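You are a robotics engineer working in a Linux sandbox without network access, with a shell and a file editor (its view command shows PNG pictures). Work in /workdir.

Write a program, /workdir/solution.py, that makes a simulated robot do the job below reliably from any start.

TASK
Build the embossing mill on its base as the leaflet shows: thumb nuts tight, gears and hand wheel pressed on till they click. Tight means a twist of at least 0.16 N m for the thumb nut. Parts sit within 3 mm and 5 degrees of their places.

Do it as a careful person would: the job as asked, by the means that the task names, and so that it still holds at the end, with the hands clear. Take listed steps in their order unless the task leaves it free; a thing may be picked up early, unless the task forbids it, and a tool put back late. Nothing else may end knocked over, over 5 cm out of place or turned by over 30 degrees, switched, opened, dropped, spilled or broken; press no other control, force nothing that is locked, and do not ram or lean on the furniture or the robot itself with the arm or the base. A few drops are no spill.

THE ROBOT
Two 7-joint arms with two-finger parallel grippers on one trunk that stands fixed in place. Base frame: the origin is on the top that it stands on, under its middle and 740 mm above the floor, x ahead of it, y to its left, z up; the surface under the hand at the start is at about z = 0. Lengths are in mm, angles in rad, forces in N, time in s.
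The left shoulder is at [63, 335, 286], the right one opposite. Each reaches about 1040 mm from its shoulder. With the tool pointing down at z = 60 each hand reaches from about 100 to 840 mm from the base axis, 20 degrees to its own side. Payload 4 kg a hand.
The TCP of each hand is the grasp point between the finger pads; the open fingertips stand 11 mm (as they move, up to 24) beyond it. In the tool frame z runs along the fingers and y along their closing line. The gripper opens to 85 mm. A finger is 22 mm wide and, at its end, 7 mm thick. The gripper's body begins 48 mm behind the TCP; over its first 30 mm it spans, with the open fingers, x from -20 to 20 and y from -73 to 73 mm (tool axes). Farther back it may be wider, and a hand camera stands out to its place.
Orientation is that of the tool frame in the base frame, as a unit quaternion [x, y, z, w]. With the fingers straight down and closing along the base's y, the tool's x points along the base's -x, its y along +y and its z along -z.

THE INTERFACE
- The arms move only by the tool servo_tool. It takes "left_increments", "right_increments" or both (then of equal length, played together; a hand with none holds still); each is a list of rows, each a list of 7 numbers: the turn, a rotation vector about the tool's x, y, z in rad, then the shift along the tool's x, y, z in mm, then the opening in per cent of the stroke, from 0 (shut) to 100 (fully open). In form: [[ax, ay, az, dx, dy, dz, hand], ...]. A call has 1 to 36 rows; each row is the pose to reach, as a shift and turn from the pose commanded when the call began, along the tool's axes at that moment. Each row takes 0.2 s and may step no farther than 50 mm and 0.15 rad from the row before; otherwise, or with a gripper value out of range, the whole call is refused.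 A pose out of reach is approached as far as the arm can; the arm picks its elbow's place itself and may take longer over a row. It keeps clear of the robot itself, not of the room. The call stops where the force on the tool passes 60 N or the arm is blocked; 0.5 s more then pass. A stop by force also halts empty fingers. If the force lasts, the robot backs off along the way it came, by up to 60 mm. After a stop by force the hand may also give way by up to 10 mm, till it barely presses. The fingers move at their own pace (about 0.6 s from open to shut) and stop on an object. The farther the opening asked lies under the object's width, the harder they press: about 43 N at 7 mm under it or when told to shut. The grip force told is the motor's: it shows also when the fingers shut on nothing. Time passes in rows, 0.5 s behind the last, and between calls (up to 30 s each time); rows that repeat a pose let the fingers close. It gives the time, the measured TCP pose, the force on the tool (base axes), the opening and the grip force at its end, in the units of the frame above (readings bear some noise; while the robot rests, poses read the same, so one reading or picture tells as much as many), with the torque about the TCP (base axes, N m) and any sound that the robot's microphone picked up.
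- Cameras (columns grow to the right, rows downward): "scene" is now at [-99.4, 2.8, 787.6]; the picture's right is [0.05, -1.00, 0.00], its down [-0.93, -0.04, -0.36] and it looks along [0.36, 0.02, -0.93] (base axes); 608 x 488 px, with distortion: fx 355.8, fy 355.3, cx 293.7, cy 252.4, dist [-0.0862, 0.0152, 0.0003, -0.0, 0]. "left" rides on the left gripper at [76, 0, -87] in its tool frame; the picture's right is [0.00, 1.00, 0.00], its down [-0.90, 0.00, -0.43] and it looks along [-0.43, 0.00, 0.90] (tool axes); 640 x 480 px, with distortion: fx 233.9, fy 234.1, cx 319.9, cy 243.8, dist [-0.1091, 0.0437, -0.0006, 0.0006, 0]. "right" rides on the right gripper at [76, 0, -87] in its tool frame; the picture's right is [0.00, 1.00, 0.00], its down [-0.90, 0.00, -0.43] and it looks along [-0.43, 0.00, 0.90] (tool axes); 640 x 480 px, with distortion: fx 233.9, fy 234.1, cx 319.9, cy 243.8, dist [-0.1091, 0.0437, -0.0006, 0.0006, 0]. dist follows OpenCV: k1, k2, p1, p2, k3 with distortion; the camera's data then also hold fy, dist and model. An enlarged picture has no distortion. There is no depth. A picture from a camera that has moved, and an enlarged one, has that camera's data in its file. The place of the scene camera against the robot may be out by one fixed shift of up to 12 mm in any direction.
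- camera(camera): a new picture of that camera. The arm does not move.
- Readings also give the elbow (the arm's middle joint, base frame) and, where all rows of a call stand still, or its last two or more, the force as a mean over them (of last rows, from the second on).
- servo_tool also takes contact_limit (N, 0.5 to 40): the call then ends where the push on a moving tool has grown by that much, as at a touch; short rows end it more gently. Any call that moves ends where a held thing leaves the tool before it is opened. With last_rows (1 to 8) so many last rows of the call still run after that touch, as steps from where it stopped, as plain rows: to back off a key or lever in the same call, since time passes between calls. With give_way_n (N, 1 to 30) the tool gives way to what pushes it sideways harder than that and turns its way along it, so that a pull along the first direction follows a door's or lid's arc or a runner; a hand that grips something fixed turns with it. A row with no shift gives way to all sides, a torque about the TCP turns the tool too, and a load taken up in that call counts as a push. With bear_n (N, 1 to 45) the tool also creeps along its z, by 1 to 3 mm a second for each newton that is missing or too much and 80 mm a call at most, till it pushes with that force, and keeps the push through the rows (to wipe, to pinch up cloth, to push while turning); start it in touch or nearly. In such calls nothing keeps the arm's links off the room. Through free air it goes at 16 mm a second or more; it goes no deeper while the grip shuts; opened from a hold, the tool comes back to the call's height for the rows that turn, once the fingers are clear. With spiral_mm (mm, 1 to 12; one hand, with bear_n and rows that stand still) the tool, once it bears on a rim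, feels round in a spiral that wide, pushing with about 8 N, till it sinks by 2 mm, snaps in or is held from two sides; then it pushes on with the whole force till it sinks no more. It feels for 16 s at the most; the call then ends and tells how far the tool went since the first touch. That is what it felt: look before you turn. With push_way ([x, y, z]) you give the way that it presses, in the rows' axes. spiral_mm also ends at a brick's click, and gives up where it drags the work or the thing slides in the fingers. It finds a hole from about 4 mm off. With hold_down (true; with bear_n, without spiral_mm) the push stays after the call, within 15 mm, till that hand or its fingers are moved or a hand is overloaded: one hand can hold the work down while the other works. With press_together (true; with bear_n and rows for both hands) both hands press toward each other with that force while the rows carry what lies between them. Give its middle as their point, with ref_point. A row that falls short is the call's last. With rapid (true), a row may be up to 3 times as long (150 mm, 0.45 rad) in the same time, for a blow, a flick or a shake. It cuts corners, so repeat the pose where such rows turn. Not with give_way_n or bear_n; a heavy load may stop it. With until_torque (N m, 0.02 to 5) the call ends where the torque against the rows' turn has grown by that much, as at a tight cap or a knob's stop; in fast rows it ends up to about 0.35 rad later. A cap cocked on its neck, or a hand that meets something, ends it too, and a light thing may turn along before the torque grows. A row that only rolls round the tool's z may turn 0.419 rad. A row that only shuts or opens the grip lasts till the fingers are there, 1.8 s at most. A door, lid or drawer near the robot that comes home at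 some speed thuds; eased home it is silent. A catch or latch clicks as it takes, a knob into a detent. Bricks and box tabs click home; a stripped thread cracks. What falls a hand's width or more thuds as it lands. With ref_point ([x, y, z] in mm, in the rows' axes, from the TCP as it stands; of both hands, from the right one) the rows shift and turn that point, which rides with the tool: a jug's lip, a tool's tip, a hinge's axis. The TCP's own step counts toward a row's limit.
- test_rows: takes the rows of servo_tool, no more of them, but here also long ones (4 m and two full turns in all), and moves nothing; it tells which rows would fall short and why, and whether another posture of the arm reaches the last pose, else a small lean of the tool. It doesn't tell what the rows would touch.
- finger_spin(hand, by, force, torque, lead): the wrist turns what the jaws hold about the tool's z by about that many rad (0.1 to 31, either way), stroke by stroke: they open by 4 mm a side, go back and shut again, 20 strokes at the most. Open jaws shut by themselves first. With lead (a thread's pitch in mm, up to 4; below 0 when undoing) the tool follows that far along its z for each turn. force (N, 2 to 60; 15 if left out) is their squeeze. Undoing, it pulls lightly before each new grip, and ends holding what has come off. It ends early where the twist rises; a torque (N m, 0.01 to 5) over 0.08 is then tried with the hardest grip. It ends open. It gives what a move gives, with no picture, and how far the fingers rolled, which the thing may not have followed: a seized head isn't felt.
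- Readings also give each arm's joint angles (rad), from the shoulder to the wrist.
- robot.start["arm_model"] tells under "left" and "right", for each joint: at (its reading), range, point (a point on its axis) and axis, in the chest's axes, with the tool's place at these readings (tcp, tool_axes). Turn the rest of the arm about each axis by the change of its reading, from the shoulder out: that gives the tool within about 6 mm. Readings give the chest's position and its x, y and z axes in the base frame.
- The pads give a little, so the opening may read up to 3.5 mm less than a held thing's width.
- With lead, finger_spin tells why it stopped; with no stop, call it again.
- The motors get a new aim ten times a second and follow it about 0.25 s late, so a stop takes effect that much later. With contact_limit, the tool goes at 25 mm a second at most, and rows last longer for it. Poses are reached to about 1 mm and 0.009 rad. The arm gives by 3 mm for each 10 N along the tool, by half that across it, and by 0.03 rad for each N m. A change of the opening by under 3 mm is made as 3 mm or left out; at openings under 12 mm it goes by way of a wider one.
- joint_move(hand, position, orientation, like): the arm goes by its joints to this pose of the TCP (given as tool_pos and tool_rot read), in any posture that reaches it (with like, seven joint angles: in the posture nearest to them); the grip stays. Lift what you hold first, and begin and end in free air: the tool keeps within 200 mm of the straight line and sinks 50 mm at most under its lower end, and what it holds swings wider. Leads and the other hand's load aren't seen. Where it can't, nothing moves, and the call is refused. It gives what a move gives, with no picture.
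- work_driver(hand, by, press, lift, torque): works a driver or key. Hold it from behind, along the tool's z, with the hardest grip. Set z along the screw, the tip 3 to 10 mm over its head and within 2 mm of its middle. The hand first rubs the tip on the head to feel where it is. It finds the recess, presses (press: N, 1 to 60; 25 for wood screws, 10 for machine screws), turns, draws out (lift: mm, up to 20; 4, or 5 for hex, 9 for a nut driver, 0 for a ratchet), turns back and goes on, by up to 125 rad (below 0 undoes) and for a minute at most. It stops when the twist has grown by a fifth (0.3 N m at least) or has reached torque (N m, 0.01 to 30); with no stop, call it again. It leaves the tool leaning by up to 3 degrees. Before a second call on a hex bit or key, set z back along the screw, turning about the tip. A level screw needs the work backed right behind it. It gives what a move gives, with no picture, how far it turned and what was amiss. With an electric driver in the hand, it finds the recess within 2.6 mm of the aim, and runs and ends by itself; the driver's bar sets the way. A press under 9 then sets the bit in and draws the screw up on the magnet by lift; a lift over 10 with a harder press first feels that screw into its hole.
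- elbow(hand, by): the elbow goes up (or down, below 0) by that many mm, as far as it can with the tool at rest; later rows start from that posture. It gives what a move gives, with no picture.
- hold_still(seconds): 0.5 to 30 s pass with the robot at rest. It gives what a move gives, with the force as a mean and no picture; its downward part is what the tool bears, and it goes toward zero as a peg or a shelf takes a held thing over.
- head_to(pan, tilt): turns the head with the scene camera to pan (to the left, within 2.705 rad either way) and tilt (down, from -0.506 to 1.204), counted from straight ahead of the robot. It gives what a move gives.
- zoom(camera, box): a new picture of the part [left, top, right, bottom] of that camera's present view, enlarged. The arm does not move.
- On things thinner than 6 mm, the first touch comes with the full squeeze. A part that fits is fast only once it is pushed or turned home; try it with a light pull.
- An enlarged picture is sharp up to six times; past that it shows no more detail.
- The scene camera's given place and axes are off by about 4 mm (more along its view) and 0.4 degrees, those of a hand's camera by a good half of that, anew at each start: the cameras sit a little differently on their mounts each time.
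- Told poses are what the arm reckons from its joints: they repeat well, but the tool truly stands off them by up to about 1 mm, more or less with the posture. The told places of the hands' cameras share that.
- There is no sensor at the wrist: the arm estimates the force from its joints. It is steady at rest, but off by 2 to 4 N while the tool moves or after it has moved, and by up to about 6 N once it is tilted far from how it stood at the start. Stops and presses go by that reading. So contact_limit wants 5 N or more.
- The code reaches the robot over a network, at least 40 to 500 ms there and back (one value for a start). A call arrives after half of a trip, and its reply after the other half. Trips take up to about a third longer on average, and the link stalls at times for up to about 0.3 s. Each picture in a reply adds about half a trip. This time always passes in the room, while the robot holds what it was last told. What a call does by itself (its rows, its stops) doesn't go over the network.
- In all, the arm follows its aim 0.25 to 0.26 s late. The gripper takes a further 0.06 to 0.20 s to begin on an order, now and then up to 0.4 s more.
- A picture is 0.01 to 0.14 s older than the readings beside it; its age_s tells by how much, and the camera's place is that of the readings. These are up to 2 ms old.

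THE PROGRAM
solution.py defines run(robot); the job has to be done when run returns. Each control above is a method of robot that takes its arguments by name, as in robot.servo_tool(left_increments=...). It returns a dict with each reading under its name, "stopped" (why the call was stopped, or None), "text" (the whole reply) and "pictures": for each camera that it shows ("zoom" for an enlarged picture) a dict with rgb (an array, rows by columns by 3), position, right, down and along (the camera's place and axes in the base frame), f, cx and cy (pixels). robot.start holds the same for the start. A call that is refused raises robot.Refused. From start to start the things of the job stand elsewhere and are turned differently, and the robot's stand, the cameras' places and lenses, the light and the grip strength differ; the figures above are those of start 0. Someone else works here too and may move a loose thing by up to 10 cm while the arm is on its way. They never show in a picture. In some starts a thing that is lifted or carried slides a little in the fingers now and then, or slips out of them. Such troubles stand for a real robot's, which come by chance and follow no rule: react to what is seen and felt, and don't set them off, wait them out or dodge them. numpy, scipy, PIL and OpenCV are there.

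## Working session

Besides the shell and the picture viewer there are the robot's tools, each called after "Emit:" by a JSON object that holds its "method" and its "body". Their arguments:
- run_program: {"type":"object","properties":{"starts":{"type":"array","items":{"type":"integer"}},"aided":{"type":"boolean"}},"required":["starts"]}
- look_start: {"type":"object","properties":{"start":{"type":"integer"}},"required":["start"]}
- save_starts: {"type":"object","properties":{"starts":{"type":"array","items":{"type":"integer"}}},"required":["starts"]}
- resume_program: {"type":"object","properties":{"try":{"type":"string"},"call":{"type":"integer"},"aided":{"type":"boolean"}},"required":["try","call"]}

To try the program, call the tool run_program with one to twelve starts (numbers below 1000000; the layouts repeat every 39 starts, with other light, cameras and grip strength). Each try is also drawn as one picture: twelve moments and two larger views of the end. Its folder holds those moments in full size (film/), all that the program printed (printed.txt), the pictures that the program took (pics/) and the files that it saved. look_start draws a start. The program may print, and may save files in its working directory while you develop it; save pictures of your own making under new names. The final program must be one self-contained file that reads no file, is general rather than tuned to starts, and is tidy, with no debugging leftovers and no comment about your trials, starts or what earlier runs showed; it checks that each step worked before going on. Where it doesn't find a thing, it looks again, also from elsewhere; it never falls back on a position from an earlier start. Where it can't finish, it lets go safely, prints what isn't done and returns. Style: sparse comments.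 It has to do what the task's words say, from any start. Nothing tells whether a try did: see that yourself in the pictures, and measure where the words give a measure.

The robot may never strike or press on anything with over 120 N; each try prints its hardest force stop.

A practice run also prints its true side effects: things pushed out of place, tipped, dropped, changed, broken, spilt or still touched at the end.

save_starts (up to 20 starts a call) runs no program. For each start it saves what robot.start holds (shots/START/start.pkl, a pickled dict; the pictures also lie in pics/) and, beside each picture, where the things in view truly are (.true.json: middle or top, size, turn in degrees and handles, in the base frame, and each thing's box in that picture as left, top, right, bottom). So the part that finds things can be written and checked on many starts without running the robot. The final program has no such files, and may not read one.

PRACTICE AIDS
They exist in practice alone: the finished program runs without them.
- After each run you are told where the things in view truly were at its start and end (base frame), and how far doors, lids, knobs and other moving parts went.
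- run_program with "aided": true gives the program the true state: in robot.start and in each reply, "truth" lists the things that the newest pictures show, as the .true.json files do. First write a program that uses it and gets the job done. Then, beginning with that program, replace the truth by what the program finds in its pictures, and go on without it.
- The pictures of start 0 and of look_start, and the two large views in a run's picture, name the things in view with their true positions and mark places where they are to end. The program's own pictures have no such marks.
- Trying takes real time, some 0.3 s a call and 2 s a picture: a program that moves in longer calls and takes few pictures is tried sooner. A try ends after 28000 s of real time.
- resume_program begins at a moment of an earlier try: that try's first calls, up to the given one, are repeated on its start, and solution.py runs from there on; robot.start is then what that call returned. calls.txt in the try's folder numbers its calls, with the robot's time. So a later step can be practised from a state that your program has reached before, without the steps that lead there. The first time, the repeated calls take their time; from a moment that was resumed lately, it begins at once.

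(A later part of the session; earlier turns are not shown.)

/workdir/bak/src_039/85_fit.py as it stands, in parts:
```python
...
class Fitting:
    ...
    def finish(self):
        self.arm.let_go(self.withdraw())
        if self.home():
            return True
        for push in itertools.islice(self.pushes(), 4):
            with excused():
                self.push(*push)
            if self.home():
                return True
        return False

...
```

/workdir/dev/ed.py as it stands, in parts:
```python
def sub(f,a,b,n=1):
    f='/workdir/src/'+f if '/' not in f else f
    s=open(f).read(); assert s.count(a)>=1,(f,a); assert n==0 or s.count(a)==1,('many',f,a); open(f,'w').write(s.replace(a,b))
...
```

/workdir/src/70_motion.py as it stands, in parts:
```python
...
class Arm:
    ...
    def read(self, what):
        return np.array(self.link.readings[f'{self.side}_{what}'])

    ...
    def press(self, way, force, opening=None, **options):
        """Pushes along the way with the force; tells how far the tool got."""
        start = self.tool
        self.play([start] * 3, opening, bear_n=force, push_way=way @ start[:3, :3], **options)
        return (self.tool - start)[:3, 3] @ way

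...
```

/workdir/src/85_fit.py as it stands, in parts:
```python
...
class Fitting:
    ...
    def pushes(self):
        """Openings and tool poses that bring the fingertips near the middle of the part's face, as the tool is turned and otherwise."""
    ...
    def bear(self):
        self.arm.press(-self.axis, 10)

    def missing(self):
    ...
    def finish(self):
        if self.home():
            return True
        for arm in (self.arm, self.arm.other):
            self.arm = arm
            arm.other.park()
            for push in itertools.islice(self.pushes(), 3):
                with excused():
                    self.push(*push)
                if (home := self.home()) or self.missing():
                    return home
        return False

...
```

```bash
cd /workdir && grep -n "=====" runs/039_start167/log.txt | head -8; grep -h "push (" runs/03[5-9]*/log.txt runs/04*/log.txt | sed 's/np.float64//g' | awk '{print $5,$6,$7}' | sort | uniq -c | sort -k3 -n | head -60
```

```text
49:[45 66s r292] ===== 0 way
62:[45 66s r304] ===== 1 feed table
91:[62 120s r397] ===== 2 feed table
120:[79 145s r462] ===== 3 side cheek
150:[97 174s r552] ===== 4 side cheek
182:[114 208s r655] ===== 5 plain roller
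246:[150 272s r848] ===== 6 white bearing
275:[167 296s r929] ===== 7 white bearing
      1 ('felt', -6.0) (60.0s)
      1 ('felt', -5.8) (67.6s)
      1 ('felt', -5.8, 'depth',
      1 ('felt', -5.7) (20.9s)
      1 ('felt', -5.7) (37.8s)
      1 ('felt', -5.7) (44.4s)
      1 ('felt', -5.6) (62.7s)
      1 ('felt', -5.6) (65.0s)
      1 ('felt', -5.3) (46.1s)
      1 ('felt', -5.3) (59.1s)
      1 ('felt', -5.2) (63.8s)
      1 ('felt', -5.2) (77.0s)
      1 ('felt', -5.1) (34.7s)
      1 ('felt', -5.1) (48.6s)
      1 ('felt', -5.1) (75.8s)
      1 ('felt', -5.0) (32.6s)
      1 ('felt', -5.0) (41.0s)
      1 ('felt', -5.0) (62.8s)
      1 ('felt', -4.9) (33.3s)
      1 ('felt', -4.9) (43.1s)
      1 ('felt', -4.9) (56.8s)
      1 ('felt', -4.9) (65.7s)
      1 ('felt', -4.8) (79.3s)
      1 ('felt', -4.7) (39.5s)
      1 ('felt', -4.6) (25.0s)
      1 ('felt', -4.6) (47.8s)
      1 ('felt', -4.6) (50.5s)
      1 ('felt', -4.6) (54.1s)
      1 ('felt', -4.5) (81.9s)
      1 ('felt', -4.4) (42.5s)
      1 ('felt', -4.4) (62.5s)
      1 ('felt', -4.4) (63.2s)
      1 ('felt', -4.4) (69.6s)
      1 ('felt', -4.3) (39.9s)
      1 ('felt', -4.3) (66.4s)
      1 ('felt', -4.2) (28.7s)
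      1 ('felt', -4.2) (31.8s)
      1 ('felt', -4.2) (49.0s)
      1 ('felt', -4.1) (107.8s)
      1 ('felt', -4.1) (33.0s)
      1 ('felt', -4.1) (48.3s)
      1 ('felt', -4.0) (118.4s)
      1 ('felt', -4.0) (39.3s)
      1 ('felt', -4.0) (43.5s)
      1 ('felt', -3.9) (55.4s)
      1 ('felt', -3.8) (38.8s)
      1 ('felt', -3.8) (46.4s)
      1 ('felt', -3.8) (48.2s)
      1 ('felt', -3.8) (52.0s)
      1 ('felt', -3.8) (71.8s)
      1 ('felt', -3.7) (58.7s)
      1 ('felt', -3.7) (86.0s)
      1 ('felt', -3.6) (45.4s)
      1 ('felt', -3.6) (46.0s)
      1 ('felt', -3.6) (46.1s)
      1 ('felt', -3.5) (21.3s)
      1 ('felt', -3.5) (24.3s)
      1 ('felt', -3.5) (27.4s)
      1 ('felt', -3.5) (28.9s)
      1 ('felt', -3.5) (29.5s)
```

```bash
cd /workdir && awk '/===== 5 /,/===== 6 /' runs/039_start167/log.txt | grep -v '] zoom' | sed -e 's/np.float64//g; s/  */ /g' | grep -v "text:" | cut -c1-200 | tail -60
```

```text
[114 208s r655] ===== 5 plain roller
[114 208s r687] choose ('plain roller', 'left', 5.68, 'grasp', array([ 7.04, -14.98, 19.91, 116.69, -116.67, -19.96]), 'tilt', 19, 'open', 47.2, 'rel', 18.0, array([ 0., 0., 54.])) (32.0s)
[115 216s r697] servo_tool left 1 {'contact_limit': 40} [294.4, 180.0, 215.8] gap 47.7 F [0.5, 0.9, -0.6] err [ 0.3 -0. 0.5 -0. 0.1 -0. ] 
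[116 220s r704] servo_tool left 16 {} [426.0, 83.1, 125.3] gap 47.7 F [-1.5, 0.7, -0.1] err [ 1. -0.1 -0.8 0.2 0. 0.2] 
[117 220s r713] update 15 [('patterned roller', 491.3, 86.2, 21.8, -6, 'r0t0', 1.29), ('plain roller', 418.3, 85.2, 20.7, -6, 'r0t0', 1.21)]
[117 220s r721] choose ('plain roller', 'left', 4.36, 'grasp', array([ 7.04, -15.02, 19.91, 116.72, -116.73, -20.09]), 'tilt', 19, 'open', 47.2, 'rel', 18.0, array([ 0., 0., 54.])) (8.3s)
[118 228s r733] servo_tool left 2 {} [424.6, 84.7, 76.1] gap 47.7 F [0.0, 0.1, 0.4] err [ 0.3 0.4 -0.3 -0. 0. -0. ] 
[119 230s r736] servo_tool left 1 {'contact_limit': 9} [425.1, 83.8, 40.7] gap 47.7 F [0.4, 0.6, 2.8] err [ 0.1 -0.3 -0.3 0.1 0.1 0.2] 
[120 231s r738] servo_tool left 1 {'contact_limit': 40} [425.4, 84.6, 40.7] gap 31.7 F [-2.2, 0.4, 1.3] err [ 0.4 0.5 -0.3 0.2 0.2 0.2] 
[121 231s r745] sight_load 0.62 moved [ 0.6 0.83 -0.68] [0. 0.57 0.17] at [ 0.6 0.79 20.52]
[122 238s r764] servo_tool left 12 {} [296.7, 95.0, 114.4] gap 31.7 F [-0.1, 1.8, -1.0] err [-0.1 -0.3 0.1 0.2 0.1 0.1] 
[123 238s r769] sight_load 0.65 moved [-0.28 -0.3 0.65] [ 0.04 -0.8 -0.08] at [ 0.32 0.49 21.18]
[124 238s r774] sight_seat (array([ 0.21, -0.55, 0.71, -0.11, 0.05, 0.02]), 'part', array([-0.56, 0.6 , 38.75, 0.95, -0.15, -0.04])) (5.4s)
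[125 242s r778] servo_tool left 3 {} [298.2, 94.9, 103.0] gap 31.7 F [0.6, 0.3, -2.4] err [ 0.8 -0. 0.2 0.4 0.3 0. ] 
[126 243s r782] servo_tool left 4 {'contact_limit': 8} [297.0, 94.2, 93.6] gap 31.7 F [0.6, -0.2, -2.4] err [ 0.5 -0.5 -0.5 0. -0.2 -0. ] 
[126 243s r782] advance (True, ((18.387776167256284), 24.5, 4, 8), 'part', array([-0.1 , -0.63, 17.61, -0.35, -0.48, -0.04])) (4.5s)
[126 243s r782] advance (True, ((18.387776167256284), 24.5, 45, 15), 'part', array([-0.1 , -0.63, 17.61, -0.35, -0.48, -0.04])) (0.0s)
[127 244s r783] servo_tool left 1 {'contact_limit': 40} [297.1, 94.1, 93.7] gap 38.7 F [-0.9, -0.7, -0.4] err [ 0.6 -0.6 -0.4 0.1 -0.3 -0. ] 
[128 245s r785] servo_tool left 2 {} [297.1, 94.3, 116.8] gap 38.7 F [-1.0, 1.4, -1.5] err [ 0.4 -0.5 0.3 0.1 -0.3 -0. ] 
[129 245s r787] offset ('plain roller', 0.49, array([ 0.13, 0.79, 7.71, -1.68, -0. , -0.11])) (1.8s)
[130 247s r789] servo_tool left 1 {} [296.7, 108.7, 114.7] gap 38.7 F [-1.4, -0.1, -1.6] err [ 0.5 -0.4 0.2 0.1 -0.2 -0. ] 
[131 248s r792] servo_tool left 1 {'contact_limit': 40} [296.7, 108.8, 114.6] gap 16.0 F [-1.4, -0.2, -1.6] err [ 0.5 -0.3 0.1 0.1 -0.2 -0. ] 
[132 249s r795] servo_tool left 4 {'contact_limit': 7} [296.7, 108.4, 100.5] gap 16.0 F [-2.1, 0.0, 0.3] err [ 0. 0. 0. -0. -0. -0.] STOP stopped in row 4 (left hand): the force on the tool changed by
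[133 250s r800] servo_tool left 3 {'bear_n': 10, 'push_way': array([-0.01, 0.01, 1. ])} [297.1, 108.2, 99.9] gap 16.3 F [-3.4, 2.7, 11.9] err [ 0. 0. 0. 0. 0. -0.] 
[133 250s r800] pressed 0.6 moment [-0.04 -0.28 0.13]
[134 252s r802] servo_tool left 2 {'contact_limit': 20} [296.5, 108.3, 110.6] gap 16.0 F [-0.5, 2.5, -1.6] err [-0.6 0.1 -4.3 0.2 -0.1 0. ] 
[135 253s r803] servo_tool left 2 {'contact_limit': 20} [296.4, 108.4, 115.2] gap 16.0 F [0.4, 0.1, -2.7] err [-0.7 0.1 -3.9 0.2 -0.1 0. ] 
[135 253s r803] push ('felt', 5.5) (16.0s)
[136 254s r804] servo_tool left 1 {} [297.5, 108.7, 114.7] gap 16.0 F [0.5, -0.1, -2.1] err [ 0.1 0.2 -3.8 0.3 -0.1 -0. ] 
[137 255s r806] servo_tool left 1 {'contact_limit': 40} [297.6, 108.8, 114.6] gap 0.0 F [-0.9, -0.2, -1.2] err [ 0.2 0.3 -3.9 0.1 0.4 -0. ] 
[138 256s r809] servo_tool left 4 {'contact_limit': 7} [296.3, 108.8, 103.1] gap 0.0 F [-1.4, 0.9, 0.2] err [ 0. 0. 0. 0. 0. -0.] STOP stopped in row 4 (left hand): the force on the tool changed by as
[139 258s r814] servo_tool left 3 {'bear_n': 10, 'push_way': array([-0.01, 0.01, 1. ])} [296.3, 108.8, 102.8] gap 0.0 F [-2.9, 2.7, 9.7] err [ 0. 0. 0. -0. -0. -0.] 
[139 258s r814] pressed 0.3 moment [ 0.06 -0.09 0.04]
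[140 259s r817] servo_tool left 2 {'contact_limit': 20} [296.0, 109.1, 110.8] gap 0.0 F [-0.2, 1.2, -4.1] err [-0.3 0.3 -3.8 -0. -0. 0. ] 
[140 259s r817] push ('felt', 7.4) (13.7s)
[141 260s r820] servo_tool left 1 {'contact_limit': 40} [295.9, 109.2, 110.7] gap 16.0 F [-0.2, 1.2, -4.1] err [-0.4 0.4 -3.9 0.1 0.1 -0. ] 
[142 262s r822] servo_tool left 4 {} [296.8, 108.9, 114.1] gap 16.0 F [-1.6, 1.3, 0.3] err [-0.4 -0.3 -4.7 0.3 -0.1 0.2] 
[143 263s r828] servo_tool left 4 {'contact_limit': 7} [296.9, 109.5, 101.3] gap 16.0 F [-1.2, 0.8, -0.6] err [ 0. 0. 0. 0. -0. -0.] STOP stopped in row 4 (left hand): the force on the tool changed by
[144 264s r831] servo_tool left 3 {'bear_n': 10, 'push_way': array([ 0., -0., 1.])} [297.1, 109.6, 101.0] gap 16.0 F [-2.7, 2.3, 10.0] err [ 0. 0. 0. 0. 0. -0.] 
[144 264s r831] pressed 0.3 moment [-0.12 -0.08 0.03]
[145 266s r835] servo_tool left 2 {'contact_limit': 20} [297.1, 110.0, 111.0] gap 16.0 F [-0.6, 0.7, -1.9] err [-0. 0.4 -3.8 0. 0. 0.1] 
[145 266s r835] push ('felt', 6.2) (17.1s)
[146 267s r836] servo_tool left 2 {} [296.9, 109.0, 114.3] gap 16.0 F [-1.1, 1.2, -1.4] err [ 0.1 -0.2 -4.2 -0.1 -0.1 0.1] 
[147 268s r838] servo_tool left 1 {'contact_limit': 40} [296.9, 109.0, 114.2] gap 0.0 F [-1.1, 1.2, -1.4] err [ 0.1 -0.2 -4.3 -0.1 -0.1 0.1] 
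[148 270s r844] servo_tool left 4 {'contact_limit': 7} [296.4, 109.8, 102.8] gap 0.0 F [0.0, 1.7, 2.0] err [ 0. 0. 0. 0. -0. 0.] STOP stopped in row 4 (left hand): the force on the tool changed by as 
[149 271s r847] servo_tool left 3 {'bear_n': 10, 'push_way': array([-0., -0., 1.])} [296.6, 109.5, 96.1] gap 0.0 F [-0.9, 0.7, 1.2] err [ 0. 0. 0. 0. -0. 0.] 
[149 271s r847] pressed 6.7 moment [-0.04 0.09 0.05]
[150 272s r848] servo_tool left 2 {'contact_limit': 20} [296.7, 109.9, 115.4] gap 0.0 F [0.1, 0.5, -3.2] err [ 0.1 0.4 0.8 -0.1 -0.1 0.1] 
[150 272s r848] push ('felt', 0.8) (13.2s)
[150 272s r848] RESULT True
[150 272s r848] CKPT p5 call 150
[150 272s r848] ===== 6 white bearing
```

```bash
cd /workdir && cat > /tmp/e.py <<'EOF'
exec(open('dev/ed.py').read())
sub('src/85_fit.py', "itertools.islice(self.pushes(), 3)", "itertools.islice(self.pushes(), 4)")
sub('src/85_fit.py', "        self.arm.press(-self.axis, 10)\n", "        self.arm.press(-self.axis, 10 if self.felt == np.inf else 16)\n")
EOF
cat dev/ed.py; python3 /tmp/e.py; grep -n "islice(self.pushes\|self.felt == np.inf" src/85_fit.py; cat src/00_head.py src/10_shapes.py src/20_vision.py
```

```text
def sub(f,a,b,n=1):
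    f='/workdir/src/'+f if '/' not in f else f
    s=open(f).read(); assert s.count(a)>=1,(f,a); assert n==0 or s.count(a)==1,('many',f,a); open(f,'w').write(s.replace(a,b))
def between(f,a,b,new):
    f='/workdir/src/'+f if '/' not in f else f
    s=open(f).read(); i=s.index(a); j=s.index(b,i+1) if b else len(s); open(f,'w').write(s[:i]+new+s[j:])
147:        self.arm.press(-self.axis, 10 if self.felt == np.inf else 16)
170:            for push in itertools.islice(self.pushes(), 4):
"""Builds the embossing mill: finds each part, plans a grasp that also suits its seat, fits it and checks it."""
import collections
import contextlib
import copy
import functools
import itertools

import cv2
import numpy as np
from numpy import pi
from numpy.linalg import inv, norm
from scipy.optimize import least_squares
from scipy.spatial import cKDTree
from scipy.spatial.transform import Rotation

X, Y, Z = np.eye(3)


class Trouble(Exception):
    """A step did not work; it may be tried again."""


class Hopeless(Exception):
    """Every way to go on has been tried."""


@contextlib.contextmanager
def excused():
    try:
        yield
    except Trouble as trouble:
        print(f'{trouble}; trying another way')


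def frame(R=np.eye(3), p=(0, 0, 0)):
    T = np.eye(4)
    T[:3, :3], T[:3, 3] = R, p
    return T


def shift(*p):
    return frame(p=np.ravel(p))


def turn(vector):
    return frame(Rotation.from_rotvec(vector).as_matrix())


def nudge(x):
    return shift(x[:3]) @ turn(x[3:6])


def carry(T, points):
    return np.asarray(points, float) @ T[:3, :3].T + T[:3, 3]


def unit(v):
    return v / norm(v, axis=-1, keepdims=True)


def rotvec(T):
    return Rotation.from_matrix(T[..., :3, :3]).as_rotvec()


def angle(A, B):
    """By how much two poses are turned against each other."""
    return np.arccos(np.clip(((A[..., :3, :3] * B[..., :3, :3]).sum((-1, -2)) - 1) / 2, -1, 1))


def apart(A, B):
    return norm(A[..., :3, 3] - B[..., :3, 3], axis=-1)


def between(A, B, t):
    return frame(A[:3, :3], A[:3, 3] + t * (B[:3, 3] - A[:3, 3])) @ turn(t * rotvec(inv(A) @ B))


def spaced(lo, hi, step):
    n = max(1, int(round((hi - lo) / step)))
    return lo + (np.arange(n) + 0.5) * (hi - lo) / n


# ---------------------------------------------------------------- shapes

class Solid:
    """A box, or a cylinder along one axis, given by its bounds."""

    def __init__(self, x, y, z, axis=None, edged=True, painted=True):
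        self.lo, self.hi = np.array([v if np.ndim(v) else (-v, v) for v in (x, y, z)], float).T
        self.mid, self.half = (self.lo + self.hi) / 2, (self.hi - self.lo) / 2
        self.axis, self.edged, self.painted = axis, edged, painted
        if axis is not None:
            self.across = [(axis + 1) % 3, (axis + 2) % 3]
            self.radius = self.half[self.across[0]]

    def distance(self, points):
        d = [np.abs(points[..., i] - self.mid[i]) for i in range(3)]
        if self.axis is None:
            d = [v - h for v, h in zip(d, self.half)]
        else:
            d = [np.sqrt(sum(d[i] ** 2 for i in self.across)) - self.radius, d[self.axis] - self.half[self.axis]]
        return np.sqrt(sum(np.maximum(v, 0) ** 2 for v in d)) + np.minimum(functools.reduce(np.maximum, d), 0)

    def hides(self, points, eye, grow):
        start, way = points - self.mid, eye - points + 1e-9
        a, b = (-self.half - grow - start) / way, (self.half + grow - start) / way
        enter, leave = np.maximum(np.minimum(a, b).max(1), 0), np.minimum(np.maximum(a, b).min(1), 1)
        if self.axis is not None:
            s, w = start[:, self.across], way[:, self.across]
            t = np.clip(-(s * w).sum(1) / (w * w).sum(1), enter, leave)
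            return (enter < leave) & (norm(s + t[:, None] * w, axis=1) < self.radius + grow)
        return enter < leave

    def ring(self, angles):
        u, v = np.eye(3)[self.across]
        return np.outer(np.cos(angles), u) + np.outer(np.sin(angles), v)

    def corners(self):
        if self.axis is None:
            return self.mid + self.half * np.array(list(itertools.product((-1, 1), repeat=3)))
        rim = self.mid + self.radius * self.ring(spaced(0, 2 * pi, 0.3))
        along = np.eye(3)[self.axis] * self.half
        return np.vstack([rim - along, rim + along])

    def edges(self, step):
        if self.axis is None:
            pairs = itertools.combinations(self.corners(), 2)
            return np.vstack([segment(a, b, step, 1.5) for a, b in pairs if np.count_nonzero(np.abs(a - b) > 1e-6) == 1])
        angles = spaced(0, 2 * pi, min(step / self.radius, 0.26))
        along = np.eye(3)[self.axis] * self.half
        return np.vstack([np.c_[self.mid + s * along + self.radius * self.ring(angles), self.ring(angles + pi / 2)] for s in (-1, 1)])

    def flanks(self, eye, step):
        d = (eye - self.mid)[self.across]
        if norm(d) < 1.05 * self.radius:
            return np.zeros((0, 6))
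        angles = np.arctan2(d[1], d[0]) + np.array([-1, 1]) * np.arccos(self.radius / norm(d))
        along = np.eye(3)[self.axis] * self.half
        return np.vstack([segment(p - along, p + along, step, 0.7) for p in self.mid + self.radius * self.ring(angles)])

    def skin(self, step):
        grid = [np.linspace(a, b, int(np.ceil((b - a) / step)) + 1) for a, b in zip(self.lo, self.hi)]
        points = np.stack(np.meshgrid(*grid), -1).reshape(-1, 3)
        points = points[np.abs(self.distance(points)) < 1e-6]
        if self.axis is None:
            return points
        rim = self.radius * self.ring(spaced(0, 2 * pi, min(step / self.radius, 0.8)))
        axis = self.mid + np.outer(grid[self.axis] - self.mid[self.axis], np.eye(3)[self.axis])
        return np.vstack([points, (axis[:, None] + rim).reshape(-1, 3)])


def rod(radius, z, x=0.0, y=0.0, **more):
    return Solid((x - radius, x + radius), (y - radius, y + radius), z, axis=2, **more)


def axle(radius, y, z=0.0, **more):
    return Solid(radius, y, (z - radius, z + radius), axis=1, **more)


def segment(a, b, step, trim=0.0):
    a, b = np.array(a, float), np.array(b, float)
    length = norm(b - a)
    trim = min(trim, length / 3)
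    points = a + np.outer(spaced(trim, length - trim, step), (b - a) / length)
    return np.c_[points, np.tile((b - a) / length, (len(points), 1))]


def polygon(corners, step, trim=0.0):
    return np.vstack([segment(a, b, step, trim) for a, b in zip(corners, np.roll(corners, 1, 0))])


class Shape:
    """Solids less cuts, with the edges that a picture shows of them (rows of point and direction)."""

    def __init__(self, solids, cuts=(), lines=(), step=2.0):
        self.solids, self.cuts, self.step = solids, cuts, step
        edges = np.vstack([np.zeros((0, 6))] + [s.edges(step) for s in [*solids, *cuts] if s.edged])
        keep = np.abs(self.distance(edges[:, :3])) < 0.05
        for cut in cuts:
            keep &= cut.distance(edges[:, :3]) > -0.05
            if cut.axis == 1:
                keep &= norm((edges[:, :3] - cut.mid)[:, cut.across], axis=1) > cut.radius - 0.05
        self.edges = np.vstack([edges[keep], *lines])
        self.corners = np.vstack([s.corners() for s in solids])
        self.box = Solid(*zip(self.corners.min(0), self.corners.max(0)))
        self.mid, self.radius = self.box.mid, norm(self.corners - self.box.mid, axis=1).max()

    def skin(self):
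        return np.vstack([s.skin(np.clip(s.half.min() / 3, 4, 8)) for s in self.solids])

    def distance(self, points):
        return functools.reduce(np.minimum, (s.distance(points) for s in self.solids))

    def hides(self, points, eye, grow):
        hidden = self.box.hides(points, eye, grow + 0.2)
        if hidden.any():
            hidden[hidden] = np.any([s.hides(points[hidden], eye, grow) & (s.distance(eye) > 8) for s in self.solids], 0)
        return hidden

    def outline(self, eye):
        round_ones = [s.flanks(eye, self.step) for s in self.solids if s.edged and s.axis is not None]
        edges = np.vstack([self.edges, *round_ones])
        return edges[~self.hides(edges[:, :3], eye, -0.15)]


def distances(points, obstacles, limit):
    """From each point to the nearest of the (shape, pose) obstacles, told up to the limit."""
    flat = np.ascontiguousarray(points.reshape(-1, 3).T)
    least, lo, hi = np.full(flat.shape[1], float(limit)), flat.min(1, initial=np.inf), flat.max(1, initial=-np.inf)
    poses = np.array([pose for _, pose in obstacles]).reshape(-1, 4, 4)
    mids, halves = (np.array([getattr(shape.box, a) for shape, _ in obstacles]).reshape(-1, 3, 1) for a in ('mid', 'half'))
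    centres, extents = poses[:, :3, 3] + (poses[:, :3, :3] @ mids)[..., 0], (np.abs(poses[:, :3, :3]) @ halves)[..., 0] + limit
    for i in np.flatnonzero(((centres + extents > lo) & (centres - extents < hi)).all(1)):
        local = poses[i, :3, :3].T @ (flat - poses[i, :3, 3:])
        x, y, z = np.abs(local - mids[i]) < halves[i] + limit
        near = np.flatnonzero(x & y & z)
        if len(near):
            least[near] = np.minimum(least[near], obstacles[i][0].distance(local[:, near].T))
    return least.reshape(points.shape[:-1])


def block(x, y, z, axis=None):
    return Shape([Solid(x, y, z, axis, edged=False)])


def strut(a, b, radius):
    z = unit(np.subtract(b, a))
    x = unit(np.cross(np.eye(3)[np.argmin(np.abs(z))], z))
    return block(radius, radius, (0, norm(np.subtract(b, a))), 2), frame(np.c_[x, np.cross(z, x), z], a)


# ---------------------------------------------------------------- pictures

def camera_frame(picture):
    axes = np.array([picture['right'], picture['down'], picture['along']]).T
    return frame(Rotation.from_matrix(axes).as_matrix(), picture['position'])


class View:
    """An enlarged (so undistorted) picture, and the things known to stand in its way."""

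    def __init__(self, picture, correction=np.eye(4), blockers=()):
        self.told = camera_frame(picture)
        self.pose = self.told @ correction
        self.f, self.centre = picture['f'], np.array([picture['cx'], picture['cy']])
        self.image = cv2.GaussianBlur(picture['rgb'].astype(np.float32), (0, 0), 0.8)
        self.size = np.array(self.image.shape[1::-1])
        self.blockers = list(blockers)

    @property
    def eye(self):
        return self.pose[:3, 3]

    def project(self, points):
        c = (points - self.eye) @ self.pose[:3, :3]
        return self.f * c[..., :2] / np.maximum(c[..., 2:], 1.0) + self.centre

    def ground(self, pixels, height):
        rays = ((pixels - self.centre) / self.f) @ self.pose[:3, :2].T + self.pose[:3, 2]
        return self.eye + rays * (height - self.eye[2]) / np.minimum(rays[..., 2:], -0.02)

    def window(self, zoom, corner):
        part = copy.copy(self)
        part.f, part.centre = self.f * zoom, (self.centre + 0.5) * zoom - 0.5 - corner
        return part

    def sample(self, pixels):
        return cv2.remap(self.image, pixels.astype(np.float32), None, cv2.INTER_LINEAR, borderMode=cv2.BORDER_REPLICATE)

    def shows(self, points, others=()):
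        pixels = self.project(points)
        seen = ((pixels > 3) & (pixels < self.size - 4)).all(1)
        for shape, pose in [*self.blockers, *others]:
            index = np.flatnonzero(seen)
            if len(index):
                local = inv(pose)
                seen[index] = ~shape.hides(carry(local, points[index]), carry(local, self.eye), 0.5)
        return seen


def find_edges(view, shape, pose, reach, others=()):
    """For each visible edge point: the picture's edge within reach (mm) across it, and how clear that is."""
    edges = shape.outline(carry(inv(pose), view.eye))
    edges = edges[view.shows(carry(pose, edges[:, :3]), others)]
    scale = view.f / norm(carry(pose, shape.mid) - view.eye)
    pixels = view.project(carry(pose, edges[:, :3]))
    along = view.project(carry(pose, edges[:, :3] + 0.1 * edges[:, 3:])) - pixels
    keep = norm(along, axis=1) > 0.02 * scale
    points, pixels, along = edges[keep, :3], pixels[keep], unit(along[keep])
    normal = along[:, ::-1] * (1, -1)
    if not len(points):
        return points, normal, np.zeros(0), np.zeros(0), np.zeros(0), scale
    n = int(np.clip(np.ceil(reach * scale), 2, 60))
    offsets = np.arange(-n - 2, n + 3)
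    across = pixels[:, None] + normal[:, None] * offsets[:, None]
    profile = np.mean([view.sample(across + k * along[:, None]) for k in (-1.5, 0, 1.5)], 0)
    slope = norm(profile[:, 2:] - profile[:, :-2], axis=2) / np.sqrt(profile[:, 1:-1].mean(2) / 128 + 0.1)
    before, here, after = slope[:, :-2], slope[:, 1:-1], slope[:, 2:]
    clear = np.where((here >= before) & (here > after), here ** 2 / (here ** 2 + 12.0 ** 2), 0)
    best = np.argmax(clear * np.exp(-(offsets[2:-2] / n) ** 2), 1)
    before, here, after, clear = (a[np.arange(len(best)), best] for a in (before, here, after, clear))
    offset = best - n + np.clip(0.5 * (after - before) / np.maximum(2 * here - before - after, 1e-6), -0.5, 0.5)
    return points, normal, (normal * pixels).sum(1) + offset, clear, offset, scale


def align(views, shape, poses_of, sigma, reaches, others=()):
    """The parameters, spread by sigma about zero, for which poses_of lays the shape on the views' edges."""
    sigma = np.asarray(sigma, float)
    x = np.zeros(len(sigma))
    for reach in reaches:
        found = [find_edges(v, shape, T, reach, others) for v, T in zip(views, poses_of(x))]
        weight = np.concatenate([f[3] for f in found])
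        if weight.sum() < 5:
            break
        width = np.concatenate([np.full(len(f[3]), max(0.3 * reach, 0.6 / f[5])) for f in found])

        def misses(x):
            return np.concatenate([((v.project(carry(T, f[0])) * f[1]).sum(1) - f[2]) / f[5]
                                   for v, T, f in zip(views, poses_of(x), found)]) / width

        miss = misses(x)
        J = np.stack([(misses(x + step) - miss) * 1e3 for step in np.diag(sigma) * 1e-3], 1)
        u = np.zeros(len(x))
        for _ in range(6):
            w = 0.3 * weight / (1 + (miss + J @ u) ** 2) ** 1.5
            u = -np.linalg.solve(J.T @ (J * w[:, None]) + np.eye(len(x)), J.T @ (w * miss) + x / sigma)
        x = x + u * sigma
    return x


def fit_pose(views, shape, pose, sigma, reaches, axes=np.eye(4), others=()):
    """The pose moved onto the views' edges; sigma holds for shifts and turns along the given axes."""
    pivot = frame(axes[:3, :3], carry(pose, shape.mid))
    rest = inv(pivot) @ pose
    x = align(views, shape, lambda x: [pivot @ nudge(x) @ rest] * len(views), sigma, reaches, others)
    return pivot @ nudge(x) @ rest


def edge_score(view, shape, pose, others=()):
    """How much of the visible outline lies on edges, each direction counting alike, and what share of it is visible."""
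    points, normal, _, clear, offset, scale = find_edges(view, shape, pose, 1.0, others)
    if len(points) < 8:
        return 0.0, 0.0
    on_edge = np.sqrt(clear) * np.exp(-(offset / max(0.6 * scale, 1.3)) ** 2)
    alike = ((normal @ normal.T) ** 8).mean(1)
    return np.average(on_edge, weights=1 / (alike + 0.1)), len(points) / len(shape.outline(carry(inv(pose), view.eye)))
```

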